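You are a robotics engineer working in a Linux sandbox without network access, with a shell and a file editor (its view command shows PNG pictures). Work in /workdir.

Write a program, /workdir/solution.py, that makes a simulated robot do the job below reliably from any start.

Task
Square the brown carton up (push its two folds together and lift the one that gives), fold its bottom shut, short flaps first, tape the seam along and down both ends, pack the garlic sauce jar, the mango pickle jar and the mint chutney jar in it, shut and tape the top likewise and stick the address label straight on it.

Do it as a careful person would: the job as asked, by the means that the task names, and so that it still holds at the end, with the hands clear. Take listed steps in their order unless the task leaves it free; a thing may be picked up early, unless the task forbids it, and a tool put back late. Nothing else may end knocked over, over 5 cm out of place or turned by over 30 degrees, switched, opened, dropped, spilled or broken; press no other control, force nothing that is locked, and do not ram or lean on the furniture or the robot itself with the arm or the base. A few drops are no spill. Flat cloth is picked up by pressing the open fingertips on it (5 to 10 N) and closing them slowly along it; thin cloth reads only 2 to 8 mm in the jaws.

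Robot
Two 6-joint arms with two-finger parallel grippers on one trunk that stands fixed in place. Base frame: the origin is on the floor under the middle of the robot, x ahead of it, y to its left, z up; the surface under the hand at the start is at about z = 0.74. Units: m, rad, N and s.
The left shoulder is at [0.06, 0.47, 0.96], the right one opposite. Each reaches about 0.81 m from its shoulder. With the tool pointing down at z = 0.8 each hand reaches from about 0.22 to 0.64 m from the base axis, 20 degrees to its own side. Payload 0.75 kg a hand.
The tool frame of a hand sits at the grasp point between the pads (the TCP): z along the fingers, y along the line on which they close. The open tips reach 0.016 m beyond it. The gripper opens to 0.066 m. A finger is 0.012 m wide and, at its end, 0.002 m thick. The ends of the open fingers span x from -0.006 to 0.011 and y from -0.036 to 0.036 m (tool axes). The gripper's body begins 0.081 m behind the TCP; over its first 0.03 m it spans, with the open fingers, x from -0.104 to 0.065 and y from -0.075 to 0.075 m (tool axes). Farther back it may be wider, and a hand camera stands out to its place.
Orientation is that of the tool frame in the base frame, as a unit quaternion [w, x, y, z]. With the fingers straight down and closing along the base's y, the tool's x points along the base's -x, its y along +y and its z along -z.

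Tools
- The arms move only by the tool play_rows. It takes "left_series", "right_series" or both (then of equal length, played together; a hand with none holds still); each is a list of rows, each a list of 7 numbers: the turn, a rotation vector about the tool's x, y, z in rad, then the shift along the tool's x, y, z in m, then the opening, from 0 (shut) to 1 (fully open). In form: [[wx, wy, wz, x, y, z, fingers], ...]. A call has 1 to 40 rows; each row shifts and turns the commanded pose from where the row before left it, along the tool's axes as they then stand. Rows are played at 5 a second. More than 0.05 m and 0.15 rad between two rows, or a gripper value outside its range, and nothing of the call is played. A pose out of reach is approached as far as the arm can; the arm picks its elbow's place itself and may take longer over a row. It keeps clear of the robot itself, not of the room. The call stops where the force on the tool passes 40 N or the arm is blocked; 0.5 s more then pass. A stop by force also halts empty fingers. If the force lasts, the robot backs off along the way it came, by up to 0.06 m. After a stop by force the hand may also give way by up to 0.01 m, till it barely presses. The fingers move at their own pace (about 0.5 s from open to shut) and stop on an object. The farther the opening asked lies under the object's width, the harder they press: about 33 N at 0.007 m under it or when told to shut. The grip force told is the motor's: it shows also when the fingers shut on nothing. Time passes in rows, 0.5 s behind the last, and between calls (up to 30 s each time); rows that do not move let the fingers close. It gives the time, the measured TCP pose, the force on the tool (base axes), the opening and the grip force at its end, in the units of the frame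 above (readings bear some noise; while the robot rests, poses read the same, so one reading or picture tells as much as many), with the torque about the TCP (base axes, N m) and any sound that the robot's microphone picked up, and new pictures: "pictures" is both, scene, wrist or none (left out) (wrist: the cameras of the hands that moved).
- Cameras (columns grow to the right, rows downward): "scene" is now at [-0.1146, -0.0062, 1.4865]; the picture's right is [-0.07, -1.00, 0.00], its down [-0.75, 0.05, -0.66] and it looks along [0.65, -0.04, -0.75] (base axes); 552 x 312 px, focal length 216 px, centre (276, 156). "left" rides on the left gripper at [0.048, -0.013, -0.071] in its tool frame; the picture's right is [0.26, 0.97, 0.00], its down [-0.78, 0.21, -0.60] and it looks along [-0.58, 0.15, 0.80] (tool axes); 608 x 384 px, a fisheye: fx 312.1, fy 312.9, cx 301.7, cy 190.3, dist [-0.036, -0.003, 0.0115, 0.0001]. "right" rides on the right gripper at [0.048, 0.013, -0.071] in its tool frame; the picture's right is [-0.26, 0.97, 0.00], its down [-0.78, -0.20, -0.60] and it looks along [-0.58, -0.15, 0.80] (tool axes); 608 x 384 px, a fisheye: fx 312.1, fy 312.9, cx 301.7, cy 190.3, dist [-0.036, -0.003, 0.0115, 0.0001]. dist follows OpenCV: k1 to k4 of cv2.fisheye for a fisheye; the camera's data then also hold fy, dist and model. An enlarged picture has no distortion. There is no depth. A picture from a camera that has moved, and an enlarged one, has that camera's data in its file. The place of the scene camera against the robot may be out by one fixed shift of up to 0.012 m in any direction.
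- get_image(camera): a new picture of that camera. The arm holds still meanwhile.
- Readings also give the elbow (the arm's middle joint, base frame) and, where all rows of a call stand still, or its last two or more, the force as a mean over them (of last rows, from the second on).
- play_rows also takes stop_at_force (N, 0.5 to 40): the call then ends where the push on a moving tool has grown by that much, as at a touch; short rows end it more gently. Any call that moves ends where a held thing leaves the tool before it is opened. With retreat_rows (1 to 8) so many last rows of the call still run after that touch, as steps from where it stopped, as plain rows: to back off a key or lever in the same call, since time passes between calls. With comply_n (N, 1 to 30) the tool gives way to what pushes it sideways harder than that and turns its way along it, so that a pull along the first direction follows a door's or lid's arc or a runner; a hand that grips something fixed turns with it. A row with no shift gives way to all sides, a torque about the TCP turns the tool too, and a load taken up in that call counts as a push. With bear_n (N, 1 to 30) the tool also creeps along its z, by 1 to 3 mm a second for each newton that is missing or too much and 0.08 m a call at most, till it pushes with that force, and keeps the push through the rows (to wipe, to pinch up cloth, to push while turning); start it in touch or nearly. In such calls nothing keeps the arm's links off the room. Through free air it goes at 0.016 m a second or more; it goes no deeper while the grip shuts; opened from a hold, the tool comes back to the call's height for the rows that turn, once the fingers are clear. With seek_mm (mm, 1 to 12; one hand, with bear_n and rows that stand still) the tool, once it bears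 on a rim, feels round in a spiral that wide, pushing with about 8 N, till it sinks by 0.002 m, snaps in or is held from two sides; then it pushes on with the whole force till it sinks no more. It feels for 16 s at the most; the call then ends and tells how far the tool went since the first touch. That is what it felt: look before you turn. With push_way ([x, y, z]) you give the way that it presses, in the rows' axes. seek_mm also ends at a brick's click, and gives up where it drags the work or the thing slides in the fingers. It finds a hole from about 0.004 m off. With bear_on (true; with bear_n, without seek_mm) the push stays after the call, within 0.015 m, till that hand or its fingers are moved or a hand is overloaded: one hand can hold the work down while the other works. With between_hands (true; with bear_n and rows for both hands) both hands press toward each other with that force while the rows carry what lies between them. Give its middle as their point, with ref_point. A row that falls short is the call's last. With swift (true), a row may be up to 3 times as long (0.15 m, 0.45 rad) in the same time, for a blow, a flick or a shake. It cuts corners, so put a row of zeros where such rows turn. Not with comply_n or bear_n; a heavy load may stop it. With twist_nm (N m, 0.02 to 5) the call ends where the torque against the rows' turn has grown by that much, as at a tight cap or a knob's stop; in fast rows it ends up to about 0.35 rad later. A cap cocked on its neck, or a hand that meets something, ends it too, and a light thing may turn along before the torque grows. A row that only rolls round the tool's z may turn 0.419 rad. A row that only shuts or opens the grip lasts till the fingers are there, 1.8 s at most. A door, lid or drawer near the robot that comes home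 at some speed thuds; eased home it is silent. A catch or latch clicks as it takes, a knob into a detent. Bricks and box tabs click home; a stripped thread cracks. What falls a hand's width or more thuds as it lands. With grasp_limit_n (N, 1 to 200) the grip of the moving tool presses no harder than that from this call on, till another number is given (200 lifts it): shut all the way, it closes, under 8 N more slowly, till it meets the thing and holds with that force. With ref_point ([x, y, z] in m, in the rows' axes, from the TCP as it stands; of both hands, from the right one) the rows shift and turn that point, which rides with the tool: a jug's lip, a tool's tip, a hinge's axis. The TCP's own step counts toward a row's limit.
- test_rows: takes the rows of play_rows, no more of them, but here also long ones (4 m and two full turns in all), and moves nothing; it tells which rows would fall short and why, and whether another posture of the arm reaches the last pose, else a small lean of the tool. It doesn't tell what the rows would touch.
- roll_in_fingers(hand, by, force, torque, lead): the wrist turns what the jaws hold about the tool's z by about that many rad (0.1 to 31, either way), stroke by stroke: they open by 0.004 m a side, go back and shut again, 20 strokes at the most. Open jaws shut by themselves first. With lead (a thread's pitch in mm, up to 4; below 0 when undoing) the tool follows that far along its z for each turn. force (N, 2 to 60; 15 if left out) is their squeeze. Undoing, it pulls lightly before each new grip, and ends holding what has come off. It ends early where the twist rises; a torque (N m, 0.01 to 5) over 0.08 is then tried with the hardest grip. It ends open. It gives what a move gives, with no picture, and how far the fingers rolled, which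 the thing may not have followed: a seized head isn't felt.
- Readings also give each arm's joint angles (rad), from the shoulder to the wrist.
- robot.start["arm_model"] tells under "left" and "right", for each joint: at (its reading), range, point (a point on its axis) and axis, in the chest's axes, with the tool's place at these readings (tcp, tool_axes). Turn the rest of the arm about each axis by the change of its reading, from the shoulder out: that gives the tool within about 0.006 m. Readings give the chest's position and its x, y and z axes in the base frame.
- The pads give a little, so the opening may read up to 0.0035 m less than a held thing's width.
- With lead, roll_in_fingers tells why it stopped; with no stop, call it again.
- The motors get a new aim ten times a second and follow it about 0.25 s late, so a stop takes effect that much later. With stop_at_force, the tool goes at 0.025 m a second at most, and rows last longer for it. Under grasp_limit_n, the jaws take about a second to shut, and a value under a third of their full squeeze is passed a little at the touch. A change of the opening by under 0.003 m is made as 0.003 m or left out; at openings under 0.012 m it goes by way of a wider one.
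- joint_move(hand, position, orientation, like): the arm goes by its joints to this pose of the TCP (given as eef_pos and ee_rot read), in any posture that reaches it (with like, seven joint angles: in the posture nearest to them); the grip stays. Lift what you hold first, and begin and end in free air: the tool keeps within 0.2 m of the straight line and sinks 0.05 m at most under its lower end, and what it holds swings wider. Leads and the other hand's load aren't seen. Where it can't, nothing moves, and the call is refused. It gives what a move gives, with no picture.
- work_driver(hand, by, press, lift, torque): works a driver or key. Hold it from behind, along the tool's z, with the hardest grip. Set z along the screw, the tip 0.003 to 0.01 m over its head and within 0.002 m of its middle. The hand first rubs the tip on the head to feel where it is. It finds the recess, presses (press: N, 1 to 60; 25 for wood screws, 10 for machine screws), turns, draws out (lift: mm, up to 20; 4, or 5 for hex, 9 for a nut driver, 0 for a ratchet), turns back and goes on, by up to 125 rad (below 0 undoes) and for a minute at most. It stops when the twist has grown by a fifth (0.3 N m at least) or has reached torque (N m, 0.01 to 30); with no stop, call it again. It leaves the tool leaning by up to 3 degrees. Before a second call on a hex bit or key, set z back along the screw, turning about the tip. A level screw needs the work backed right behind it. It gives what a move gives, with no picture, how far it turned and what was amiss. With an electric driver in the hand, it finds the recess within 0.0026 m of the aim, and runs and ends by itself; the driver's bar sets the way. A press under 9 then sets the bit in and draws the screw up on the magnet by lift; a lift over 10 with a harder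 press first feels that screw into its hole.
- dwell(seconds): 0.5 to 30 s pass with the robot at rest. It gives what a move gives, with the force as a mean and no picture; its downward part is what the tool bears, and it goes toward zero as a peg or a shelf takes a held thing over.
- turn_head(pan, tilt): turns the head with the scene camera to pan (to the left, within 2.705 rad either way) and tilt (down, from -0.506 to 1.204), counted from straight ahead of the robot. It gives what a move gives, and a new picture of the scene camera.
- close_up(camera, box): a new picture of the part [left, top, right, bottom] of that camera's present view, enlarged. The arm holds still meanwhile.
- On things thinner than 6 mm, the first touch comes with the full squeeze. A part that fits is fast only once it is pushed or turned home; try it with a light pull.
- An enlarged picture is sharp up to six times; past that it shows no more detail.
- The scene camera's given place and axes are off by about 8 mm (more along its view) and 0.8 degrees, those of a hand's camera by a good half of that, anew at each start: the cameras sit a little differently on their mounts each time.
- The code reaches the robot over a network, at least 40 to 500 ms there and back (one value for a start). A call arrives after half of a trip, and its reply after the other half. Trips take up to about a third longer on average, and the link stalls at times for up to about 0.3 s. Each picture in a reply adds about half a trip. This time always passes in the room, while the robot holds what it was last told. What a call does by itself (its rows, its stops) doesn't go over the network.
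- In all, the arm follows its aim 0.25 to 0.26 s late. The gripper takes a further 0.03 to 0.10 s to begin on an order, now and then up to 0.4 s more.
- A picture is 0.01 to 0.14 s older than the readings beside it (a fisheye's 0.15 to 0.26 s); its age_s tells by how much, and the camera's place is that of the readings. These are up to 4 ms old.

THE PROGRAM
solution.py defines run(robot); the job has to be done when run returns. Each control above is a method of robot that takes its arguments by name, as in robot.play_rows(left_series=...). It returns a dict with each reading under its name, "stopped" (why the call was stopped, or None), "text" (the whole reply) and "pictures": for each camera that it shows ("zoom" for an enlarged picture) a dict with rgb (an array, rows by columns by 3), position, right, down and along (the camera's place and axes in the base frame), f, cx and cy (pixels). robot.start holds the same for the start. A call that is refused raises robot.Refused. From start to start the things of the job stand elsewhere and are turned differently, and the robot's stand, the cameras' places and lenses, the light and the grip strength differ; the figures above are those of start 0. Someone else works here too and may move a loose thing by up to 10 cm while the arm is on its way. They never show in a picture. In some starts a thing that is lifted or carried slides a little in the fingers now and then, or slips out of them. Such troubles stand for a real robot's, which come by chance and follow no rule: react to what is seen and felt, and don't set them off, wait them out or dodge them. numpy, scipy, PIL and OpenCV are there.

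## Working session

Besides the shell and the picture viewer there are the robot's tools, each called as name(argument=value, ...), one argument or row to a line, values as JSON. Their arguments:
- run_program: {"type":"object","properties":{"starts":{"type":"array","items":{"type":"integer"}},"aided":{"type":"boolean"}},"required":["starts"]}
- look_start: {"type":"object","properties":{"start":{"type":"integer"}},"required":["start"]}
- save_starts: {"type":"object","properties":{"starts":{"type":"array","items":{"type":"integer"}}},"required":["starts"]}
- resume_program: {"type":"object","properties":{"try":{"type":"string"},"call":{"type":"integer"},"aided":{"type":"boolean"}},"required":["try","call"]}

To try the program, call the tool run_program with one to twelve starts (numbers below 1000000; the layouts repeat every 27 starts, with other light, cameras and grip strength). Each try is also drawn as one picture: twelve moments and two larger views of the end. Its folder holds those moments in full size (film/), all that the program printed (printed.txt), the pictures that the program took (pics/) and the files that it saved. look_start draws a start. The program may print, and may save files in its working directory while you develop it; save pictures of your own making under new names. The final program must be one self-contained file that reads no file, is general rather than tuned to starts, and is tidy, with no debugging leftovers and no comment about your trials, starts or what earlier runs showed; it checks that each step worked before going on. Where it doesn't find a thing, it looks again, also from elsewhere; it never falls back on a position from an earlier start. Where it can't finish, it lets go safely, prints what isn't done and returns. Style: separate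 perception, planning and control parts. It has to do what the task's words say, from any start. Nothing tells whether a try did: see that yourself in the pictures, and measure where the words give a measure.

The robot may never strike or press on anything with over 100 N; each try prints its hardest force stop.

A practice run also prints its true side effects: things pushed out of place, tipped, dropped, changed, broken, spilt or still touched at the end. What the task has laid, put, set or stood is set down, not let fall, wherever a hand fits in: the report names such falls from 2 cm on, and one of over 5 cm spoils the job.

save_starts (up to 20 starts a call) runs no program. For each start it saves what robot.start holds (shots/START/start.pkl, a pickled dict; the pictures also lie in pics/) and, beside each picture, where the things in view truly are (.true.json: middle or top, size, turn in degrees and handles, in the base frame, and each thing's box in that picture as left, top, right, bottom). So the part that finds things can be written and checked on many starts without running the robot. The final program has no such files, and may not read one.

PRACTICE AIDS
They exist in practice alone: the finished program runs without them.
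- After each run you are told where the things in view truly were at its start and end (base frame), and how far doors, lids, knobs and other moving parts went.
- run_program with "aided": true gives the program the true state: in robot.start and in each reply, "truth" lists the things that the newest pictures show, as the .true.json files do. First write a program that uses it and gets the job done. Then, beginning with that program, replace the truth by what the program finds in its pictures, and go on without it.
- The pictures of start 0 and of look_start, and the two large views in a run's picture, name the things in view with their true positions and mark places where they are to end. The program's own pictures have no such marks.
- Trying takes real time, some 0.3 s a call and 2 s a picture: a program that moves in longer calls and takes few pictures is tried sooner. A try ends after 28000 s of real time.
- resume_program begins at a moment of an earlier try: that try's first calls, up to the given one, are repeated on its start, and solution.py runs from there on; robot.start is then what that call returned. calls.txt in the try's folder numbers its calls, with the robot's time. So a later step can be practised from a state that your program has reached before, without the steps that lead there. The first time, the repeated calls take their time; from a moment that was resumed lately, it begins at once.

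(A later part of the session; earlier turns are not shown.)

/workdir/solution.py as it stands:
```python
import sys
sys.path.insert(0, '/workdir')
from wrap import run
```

```bash
cd /workdir && cat dry.py; cat fake.py; cat wrap.py
```

```text
"""Kinematic dry run with believed perception: python3 dry.py LAYOUT.."""
import sys,os,json,pickle,time
import wrap
from wrap import *
class Fake:
    class Refused(Exception):pass
    def __init__(s,n):
        s.start=pickle.load(open(f'/workdir/shots/{n}/start.pkl','rb'));s.t=0
        s.th={t['name']:t for c in('left','right','scene') for t in json.load(open(f'/workdir/shots/{n}/pics/000_{c}.true.json'))['things']}
        for k in range(102,113):
            if k%27==n and os.path.exists(f'/workdir/runs/081_start{k}/cal.pkl'):s.th={**pickle.load(open(f'/workdir/runs/081_start{k}/cal.pkl','rb'))['truth'],**s.th}
        if 'red tape gun' not in s.th:print('no gun');s.th['red tape gun']=dict(centre=[0.477,-0.486,0],yaw=10)
        s.q={h:np.array(s.start[h+'_joint angles'])[[0,1,3,4,5,6]] for h in HANDS};s.g={h:1 for h in HANDS}
        s.T={h:forward(h,s.q[h]) for h in HANDS};s.m=dict(s.q)
    def reply(s,**k):
        r=dict(time_s=round(s.t,1),stopped=None,text='heard: rip',pictures={})
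        for h in HANDS:
            T=forward(h,s.m[h]);x,y,z,w=Rotation.from_matrix(T[:3,:3]).as_quat()
            r.update({h+'_eef_pos':list(T[:3,3]),h+'_ee_rot':[w,x,y,z],h+'_finger_gap':max(s.g[h]*JAW,G.width.get(h,0)),h+'_joint angles':list(np.insert(s.m[h],2,0))})
        r.update(k);return r
    def play_rows(s,left_series=None,right_series=None,**k):
        for h,rows in zip(HANDS,(left_series,right_series)):
            for r in rows or []:
                assert len(rows)<=40 and np.linalg.norm(r[:3])<=0.15 and np.linalg.norm(r[3:6])<=0.05 and 0<=r[6]<=1,r
                s.T[h]=s.T[h]@pose(r[3:6],rot_exp(r[:3]));q=inverse(h,s.T[h],s.q[h])
                if not within_limits(q,0):log('LIMIT',h,q);continue
                if np.abs(q-s.q[h]).max()>0.7:log('JUMP',h,s.q[h],q)
                s.q[h]=q;s.g[h]=r[6];sag,band=joint_lag(h,q);s.m[h]=np.clip(s.m[h],q+sag-band,q+sag+band)
                if r[6]>0.1:G.width[h]=0
        s.t+=0.2*len(left_series or right_series)+0.9
        return s.reply()
    def joint_move(s,hand,position,orientation,like=None):
        w,x,y,z=orientation;s.T[hand]=pose(position,Rotation.from_quat([x,y,z,w]).as_matrix());s.q[hand]=inverse(hand,s.T[hand],np.array(like)[[0,1,3,4,5,6]]);s.t+=0.9;return s.reply()
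    def dwell(s,seconds):s.t+=seconds;return s.reply()
G.width={};G.save=False
def look_round(s):
    s.home();th=G.robot.r.th;t=s.table;P=lambda n,z,dy=0:pose([*th[n]['centre'][:2],z],rot(Z,th[n]['yaw']+dy))
    t.edge=pickle.load(open('/workdir/tmp/edges.pkl','rb'))[G.n][0] if os.path.exists('/workdir/tmp/edges.pkl') else 0.25
    t.gun=s.gun_place=P('red tape gun',GUN_HEIGHT);t.label=P('address label',TABLE+LABEL_HEIGHT,90);t.board=P('preserves board',TABLE)
    t.leaflet=P('carton leaflet',TABLE,90);t.leaflet=t.leaflet@pose([-0.088,0,0],np.eye(3))
    t.jars={n:np.array(th[n]['centre'])-0.033*Z for n in LIDS}
    K=true_carton(list(th.values()))[0];t.carton=lying_flat(K[:3,3],yaw_of(K[:3,0]));log(desc(t.carton),t.edge,short(t.leaflet),yaw_of(t.leaflet[:3,0]),yaw_of(t.label[:3,0]))
    s.eyes.look=lambda *a:None
    class Cal:mount=lambda s,h:None
    s.eyes.calibration=Cal()
Job.look_round=look_round
Table.find_grip=lambda s,g:drooped(g,8)
Table.find_tape=lambda s:(np.ones(11,bool),np.ones(3,bool))
def roll(s,key,times=1):
    (T,),(push,)=s.lid.stroke(s.grip,[key]);s.arms.trace(right=s.arms.bearing('right',[T],push*times,s.spot),speed=0.04);return 1
Roller.roll=roll
def find_carton(s,*a):s.perhaps=();log('carton',desc(s.carton))
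Table.find_carton=find_carton;Table.carton_is_still=lambda s:True
Table.find_jar=Table.find_gun=Table.find_label=lambda *a:0.0
Table.jar_stands=lambda *a:True;Table.confirm_label=lambda *a:None
_g=Arms.grasp
def grasp(s,hand,name,least,most,*a,**k):G.width[hand]=(least+most)/2;return _g(s,hand,name,least,most,*a,**k)
Arms.grasp=grasp
Job.lift_fold=lambda s,tube:(20,0.048)
if __name__=='__main__':
    for n in map(int,sys.argv[1:]):
        os.makedirs(f'/workdir/tmp/dry{n}',exist_ok=True);os.chdir(f'/workdir/tmp/dry{n}');G.out=open('log.txt','w');G.n=n;G.step=0;G.order=-1;G.depth=0;print('layout',n);run(Fake(n),{'until':99})
"""Kinematic dry run of solution.py: python3 fake.py START [state.pkl]"""
import sys,pickle,json,runpy,os
sys.path.insert(0,'/workdir')
from dev import *
class Fake:
    class Refused(Exception):pass
    def __init__(s,n,state=None):
        s.start=pickle.load(open(f'/workdir/shots/{n}/start.pkl','rb'));s.pics=s.start['pictures'];s.t=0;s.calls=0
        th={}
        for c in('left','right','scene'):
            for t in json.load(open(f'/workdir/shots/{n}/pics/000_{c}.true.json'))['things']:th[t['name']]=t
        s.truth=list(th.values());s.start['truth']=s.truth
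        s.q={h:np.array(s.start[h+'_joint angles'])[[0,1,3,4,5,6]] for h in HANDS};s.g={h:1 for h in HANDS}
        s.T={h:forward(h,s.q[h]) for h in HANDS};s.way={h:np.zeros(6) for h in HANDS};s.m=dict(s.q)
        if state:
            d=pickle.load(open(state,'rb'));s.truth=list(d['truth'].values());s.start['truth']=s.truth
            for h in HANDS:
                a=d['arm'][h];s.T[h]=a.command;s.q[h]=inverse(h,a.command,a.aim);s.g[h]=a.opening;s.m[h]=a.aim-getattr(a,'zero',0)
            s.start={**s.start,**s.reply()}
    def reply(s,**k):
        r=dict(time_s=round(s.t,1),stopped=None,text='',pictures={},truth=s.truth);s.calls+=1
        for h in HANDS:
            T=forward(h,s.m[h]);x,y,z,w=Rotation.from_matrix(T[:3,:3]).as_quat()
            r.update({h+'_eef_pos':list(T[:3,3]),h+'_ee_rot':[w,x,y,z],h+'_wrist_force':[0,0,0],h+'_torque':[0,0,0],h+'_finger_gap':s.g[h]*JAW,h+'_grasp_force':0,h+'_joint angles':list(np.insert(s.m[h],2,0))})
        r.update(k);return r
    def play_rows(s,left_series=None,right_series=None,**k):
        for h,rows in zip(HANDS,(left_series,right_series)):
            for r in rows or []:
                assert len(rows)<=40 and np.linalg.norm(r[:3])<=0.15 and np.linalg.norm(r[3:6])<=0.05 and 0<=r[6]<=1,r
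                s.T[h]=s.T[h]@pose(r[3:6],rot_exp(r[:3]));q=inverse(h,s.T[h],s.q[h])
                assert within_limits(q,0),(h,q)
                if np.abs(q-s.q[h]).max()>0.6:print('JUMP',h,s.q[h],q)
                s.q[h]=q;s.g[h]=r[6];sag,band=joint_lag(h,q);s.m[h]=np.clip(s.m[h],q+sag-band,q+sag+band)
        s.t+=0.2*len(left_series or right_series)+0.7
        return s.reply()
    def joint_move(s,hand,position,orientation,like=None):
        w,x,y,z=orientation;s.T[hand]=pose(position,Rotation.from_quat([x,y,z,w]).as_matrix());s.q[hand]=inverse(hand,s.T[hand],np.array(like)[[0,1,3,4,5,6]]);s.t+=0.9;return s.reply()
    def dwell(s,seconds):s.t+=seconds;return s.reply()
    def get_image(s,camera):
        c=dict(s.pics[camera])
        if camera!='scene':
            T0=forward(camera,np.array(pickle.load(open('/workdir/shots/0/start.pkl','rb'))[camera+'_joint angles'])[[0,1,3,4,5,6]]);c=dict(pickle.load(open('/workdir/shots/0/start.pkl','rb'))['pictures'][camera]);D=forward(camera,s.m[camera])@np.linalg.inv(T0)
            c['position']=apply(D,c['position'])
            for k in('right','down','along'):c[k]=D[:3,:3]@c[k]
        return dict(pictures={camera:c},text='')
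    def close_up(s,camera,box):
        assert box[0]<box[2] and box[1]<box[3],box
        return dict(pictures={'zoom':s.get_image(camera)['pictures'][camera]},text='')
    def turn_head(s,pan,tilt):return s.reply(pictures={'scene':s.pics['scene']})
if __name__=='__main__':
    f=Fake(int(sys.argv[1]),sys.argv[2] if len(sys.argv)>2 else None);os.chdir('/workdir/tmp')
    runpy.run_path('/workdir/solution.py')['run'](f);print('dry run ok: t=%.0f calls=%d'%(f.t,f.calls))
"""Development wrapper round build/sol.py: logs, saves states (st/CALL.pkl), resumes (cfg.json), records replies for replay."""
import sys,json,pickle,time,os,traceback,functools
sys.path.insert(0,os.environ.get('SOL','/workdir/build'))
import sol
from sol import *
np.set_printoptions(precision=4,suppress=True,linewidth=190)
class G:robot=None;job=None;step=0;depth=0;out=None;save=True
def log(*a):
    r=G.robot;line='%4d %5.0f '%(r.n,r.t)+'  '*G.depth+' '.join(map(str,a))
    if G.out is None:G.out=open('log.txt','a')
    G.out.write(line+'\n');G.out.flush()
class Proxy:
    def __init__(s,robot,n=0):
        s.r=robot;s.start=robot.start;s.Refused=robot.Refused;s.n=n;s.t=0;s.truth={};s.now=[];s.note(robot.start);s.rec=None
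        if G.save:s.rec=open('replies.pkl','wb');s.record('start',{},robot.start)
    def record(s,name,kw,r):
        if s.rec:pickle.dump((s.n,name,kw,r if isinstance(r,str) else {**r,'pictures':{k:{a:b for a,b in v.items() if a!='rgb'} for k,v in (r.get('pictures') or {}).items()}}),s.rec);s.rec.flush()
    def note(s,r):
        s.t=r.get('time_s',s.t)
        if r.get('truth'):s.now=r['truth'];s.truth.update({t['name']:t for t in s.now})
    def __getattr__(s,name):
        def call(**kw):
            if s.t>getattr(G,'limit',1e9):raise Stop
            s.n+=1
            try:r=getattr(s.r,name)(**kw)
            except s.Refused as e:log('REFUSED',name,str(e)[:200]);s.record(name,kw,str(e));raise
            s.note(r);s.record(name,kw,r)
            if r.get('stopped'):log('STOPPED',r['stopped'][:200])
            h=[x for x in re.findall(r'heard: (.*)',r.get('text','')) if x!='rip']
            if h:log('heard',*h)
            return r
        return call
class Pk(pickle.Pickler):
    def persistent_id(s,o):
        if isinstance(o,Proxy):return 'robot'
        if isinstance(o,np.ndarray) and o.size>50000:return ('a',o.shape)
class Gone:pass
class Un(pickle.Unpickler):
    def find_class(s,m,n):
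        try:return super().find_class(m,n)
        except AttributeError:return Gone
    def persistent_load(s,p):return G.robot if p=='robot' else np.zeros(p[1],np.uint8)
def save():
    if G.save:
        os.makedirs('st',exist_ok=True)
        with open('st/%d.pkl'%G.robot.n,'wb') as f:Pk(f).dump((G.job,G.step,G.robot.n,G.robot.truth))
def true_carton(truth):
    L={t['name'][13:]:t for t in truth if t['name'].startswith('brown carton') and 'inside' not in t['name']}
    sq=[t['now'] if n!='back wall' else 180-t['now'] for n,t in L.items() if n in('left wall','right wall','back wall')]
    if not sq:return None
    th=np.radians(sq[0]);e=np.array([np.cos(th),-np.sin(th),0])*0.07
    mid={'':np.array([0,0.0018,0])-e,'front':np.array([0,0.0018,0])-e,'back':e-[0,0.0018,0],'left':np.array([-0.1068,0,0]),'right':np.array([0.1068,0,0])}
    M=[];P=[]
    for n,t in L.items():
        w=n.split()
        if not w or w[1]=='wall':M.append(mid[w[0] if w else '']);P.append(t['centre'])
        else:M.append(mid[w[0]]+Z*0.0505*(1 if w[1]=='top' else -1));P.append(t['pivot'])
    M=np.array(M);P=np.array(P);U,S,V=np.linalg.svd((P-P.mean(0)).T@(M-M.mean(0)));R=U@np.diag([1,1,np.linalg.det(U@V)])@V
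    return pose(P.mean(0)-R@M.mean(0),R),sq[0],{''.join(w[0] for w in n.split()[:2]):round(t['now']) for n,t in L.items() if 'flap' in n and abs(t['now'])>1}
def mm(v):return '('+' '.join('%.0f'%(x*1e3) for x in v)+')'
def desc(c):return '%s y%.1f sq%.0f %s up%s lo%s'%(mm(c.middle()),c.yaw(),c.square,'stands' if c.stands() else 'lies',[int(round(a)) for a in c.upper],[int(round(a)) for a in c.lower])
def truth_line():
    t=true_carton(G.robot.now)
    return '' if t is None else '| TRUE %s y%.1f z%s sq%.0f %s'%(mm(t[0][:3,3]),yaw_of(t[0][:3,0]),t[0][:3,2].round(2),t[1],' '.join('%s%d'%kv for kv in sorted(t[2].items())))
def thing(name):
    t=[t for t in G.robot.now if t['name']==name]
    return '| TRUE %s y%.1f tilt%g'%(mm(t[0]['centre']),t[0]['yaw'],t[0]['tilt']) if t else ''
def short(a):
    if isinstance(a,Way):return '%s:%s:%.2f'%(a.hand[0],re.sub(r'np\.\w+|\s','',str(a.note))[:40] if not isinstance(a.note,(np.ndarray,Tube)) else '',a.merit)
    if isinstance(a,Carton):return desc(a)
    if isinstance(a,Station):return [k for k,v in vars(sol).items() if v is a][0]
    if isinstance(a,np.ndarray):return mm(a[:3,3]) if a.shape==(4,4) else mm(a) if a.shape==(3,) else '.'
    if isinstance(a,(list,tuple)):return '['+' '.join(short(x) for x in a[:4])+']'
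    if isinstance(a,(float,np.floating)):return '%.4g'%a
    return str(a) if isinstance(a,(str,int,bool,np.bool_,type(None))) else '.'
def watch(cls,name,after=None,enter=False,saves=False):
    if not hasattr(cls,name):return
    f=getattr(cls,name)
    @functools.wraps(f)
    def g(s,*a,**k):
        if enter:log('>',name,*map(short,a));G.depth+=1
        t0=time.process_time()
        try:r=f(s,*a,**k)
        finally:G.depth-=enter
        dt=time.process_time()-t0
        if after:
            x=after(s,r,*a,**k)
            if x is not None:log(name,x,'[%.0fs]'%dt if dt>3 else '')
        if saves:save()
        return r
    setattr(cls,name,g)
for n in 'bring carry fold_shorts hook_longs fold_longs take_jar stand_jar take_gun lay_gun peel_label recover give_up start move_gun_aside withdraw'.split():watch(Job,n,enter=True)
watch(Table,'find_carton',lambda s,r,*a,**k:desc(s.carton)+' '+truth_line(),saves=True)
watch(Table,'carton_is_still',lambda s,r:None if r else 'NO '+truth_line())
watch(Table,'find_jar',lambda s,r,name,hand=None:'%s %s %s moved %.1f %s'%(name,hand,mm(s.jars[name]),r*1e3,thing(name)))
watch(Table,'find_gun',lambda s,r,hand=None:'%s %s y%.1f moved %.1f %s'%(hand,mm(s.gun[:3,3]),yaw_of(s.gun[:3,0]),r*1e3,thing('red tape gun')))
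watch(Table,'find_label',lambda s,r,hand=None:'%s %s y%.1f moved %.1f %s'%(hand,mm(s.label[:3,3]),yaw_of(s.label[:3,0]),r*1e3,thing('address label')))
watch(Table,'confirm_label',lambda s,r,place:'%s y%.1f %s'%(mm(place[:3,3]),yaw_of(place[:3,0]),thing('address label')))
watch(Station,'place',lambda s,r,*a:short(r))
watch(Calibration,'add',lambda s,r,name,*a:None if r else name+' not found')
watch(Job,'look_round',lambda s,r:'zero L%s R%s looks %d'%(*(np.degrees(s.arms.arm[h].zero).round(1) for h in HANDS),len(s.eyes.calibration.looks)))
watch(Job,'touch_folds',lambda s,r,tube,sq:'slack %s right z %.1f miss %.1f'%(mm(tube.slack),(s.arms.spot('right',tube.TIPS['right'])[2]-TABLE)*1e3,s.arms.miss('right')[2]*1e3))
watch(Job,'lift_fold',lambda s,r,*a:'%s below %.4f'%(r,s.below_fold))
def beta(r):return np.degrees(np.arctan2(r[0,2],-r[2,2]))
def true_grip(arms,near):
    T=arms.pose('right');TG=true_gun(G.robot.now,T@np.linalg.inv(near));return None if TG is None else np.linalg.inv(TG)@T
def gdesc(g):return 'none' if g is None else '%s beta %.1f roller-in-hand %s'%(mm(g[:3,3]),beta(g),mm(apply(np.linalg.inv(g),ROLLER)))
def roller_line(ro):
    G.robot.now=ro.arms.reading.get('truth',[]);TG=true_gun(G.robot.now,ro.arms.pose('right')@np.linalg.inv(ro.grip));tc=true_carton(G.robot.now)
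    s='felt %s gap %.4f'%(mm(np.linalg.inv(ro.lid.T)[:3,:3]@ro.felt),ro.arms.gap('right'))
    if TG is None or tc is None:return s
    R=tc[0][:3,:3]*np.sign(np.diag(tc[0][:3,:3].T@ro.lid.T[:3,:3]));p=R.T@(apply(TG,ROLLER)-tc[0][:3,3])-HALF[2]*Z
    return s+' TRUE roller %s axis %s carton %s y%.1f'%(mm(p),(R.T@TG[:3,2]).round(2),mm(tc[0][:3,3]),yaw_of(R[:,0]))
< truncated lines 228-274 >
...thod"""
    watch(cls,name,lambda s,r,*a,**k:line(s))
def lidline(arms):
    Ti=np.linalg.inv(Lid(G.job.table.carton).T);G.robot.now=arms.reading.get('truth',[])
    return ' '.join('%s e%s F%s g%.0f'%(h[0],mm(Ti[:3,:3]@arms.miss(h)),np.round(arms.reading[h+'_wrist_force']).astype(int),arms.gap(h)*1e3) for h in HANDS)+re.sub(r'z\[.*?\]','',truth_line())
def true_gun(truth,near):
    """The gun's true pose, from its truth record and a pose near it."""
    t=[t for t in truth if t['name']=='red tape gun']
    if not t:return None
    t=t[0];box=CORNERS*np.array(t['size'])/2
    from scipy.optimize import least_squares
    def at(x):return pose(x[:3],near[:3,:3]@rot_exp(x[3:]))
    def res(x):
        T=at(x);z=apply(T,box)[:,2]
        return np.r_[(x[:3]-t['centre'])/3e-4,(apply(T,[-0.0935,-0.0172,0])-t['handles'][0])/3e-4,(np.array([z.min(),z.max()])-t['foot_top_z'])/3e-4,(np.degrees(np.arccos(T[2,2]))-t['tilt'])/.3,((yaw_of(T[:3,0])-t['yaw']+180)%360-180)*np.hypot(*T[:2,0])/.3]
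    s=least_squares(res,np.r_[t['centre'],0,0,0]);return at(s.x)
```

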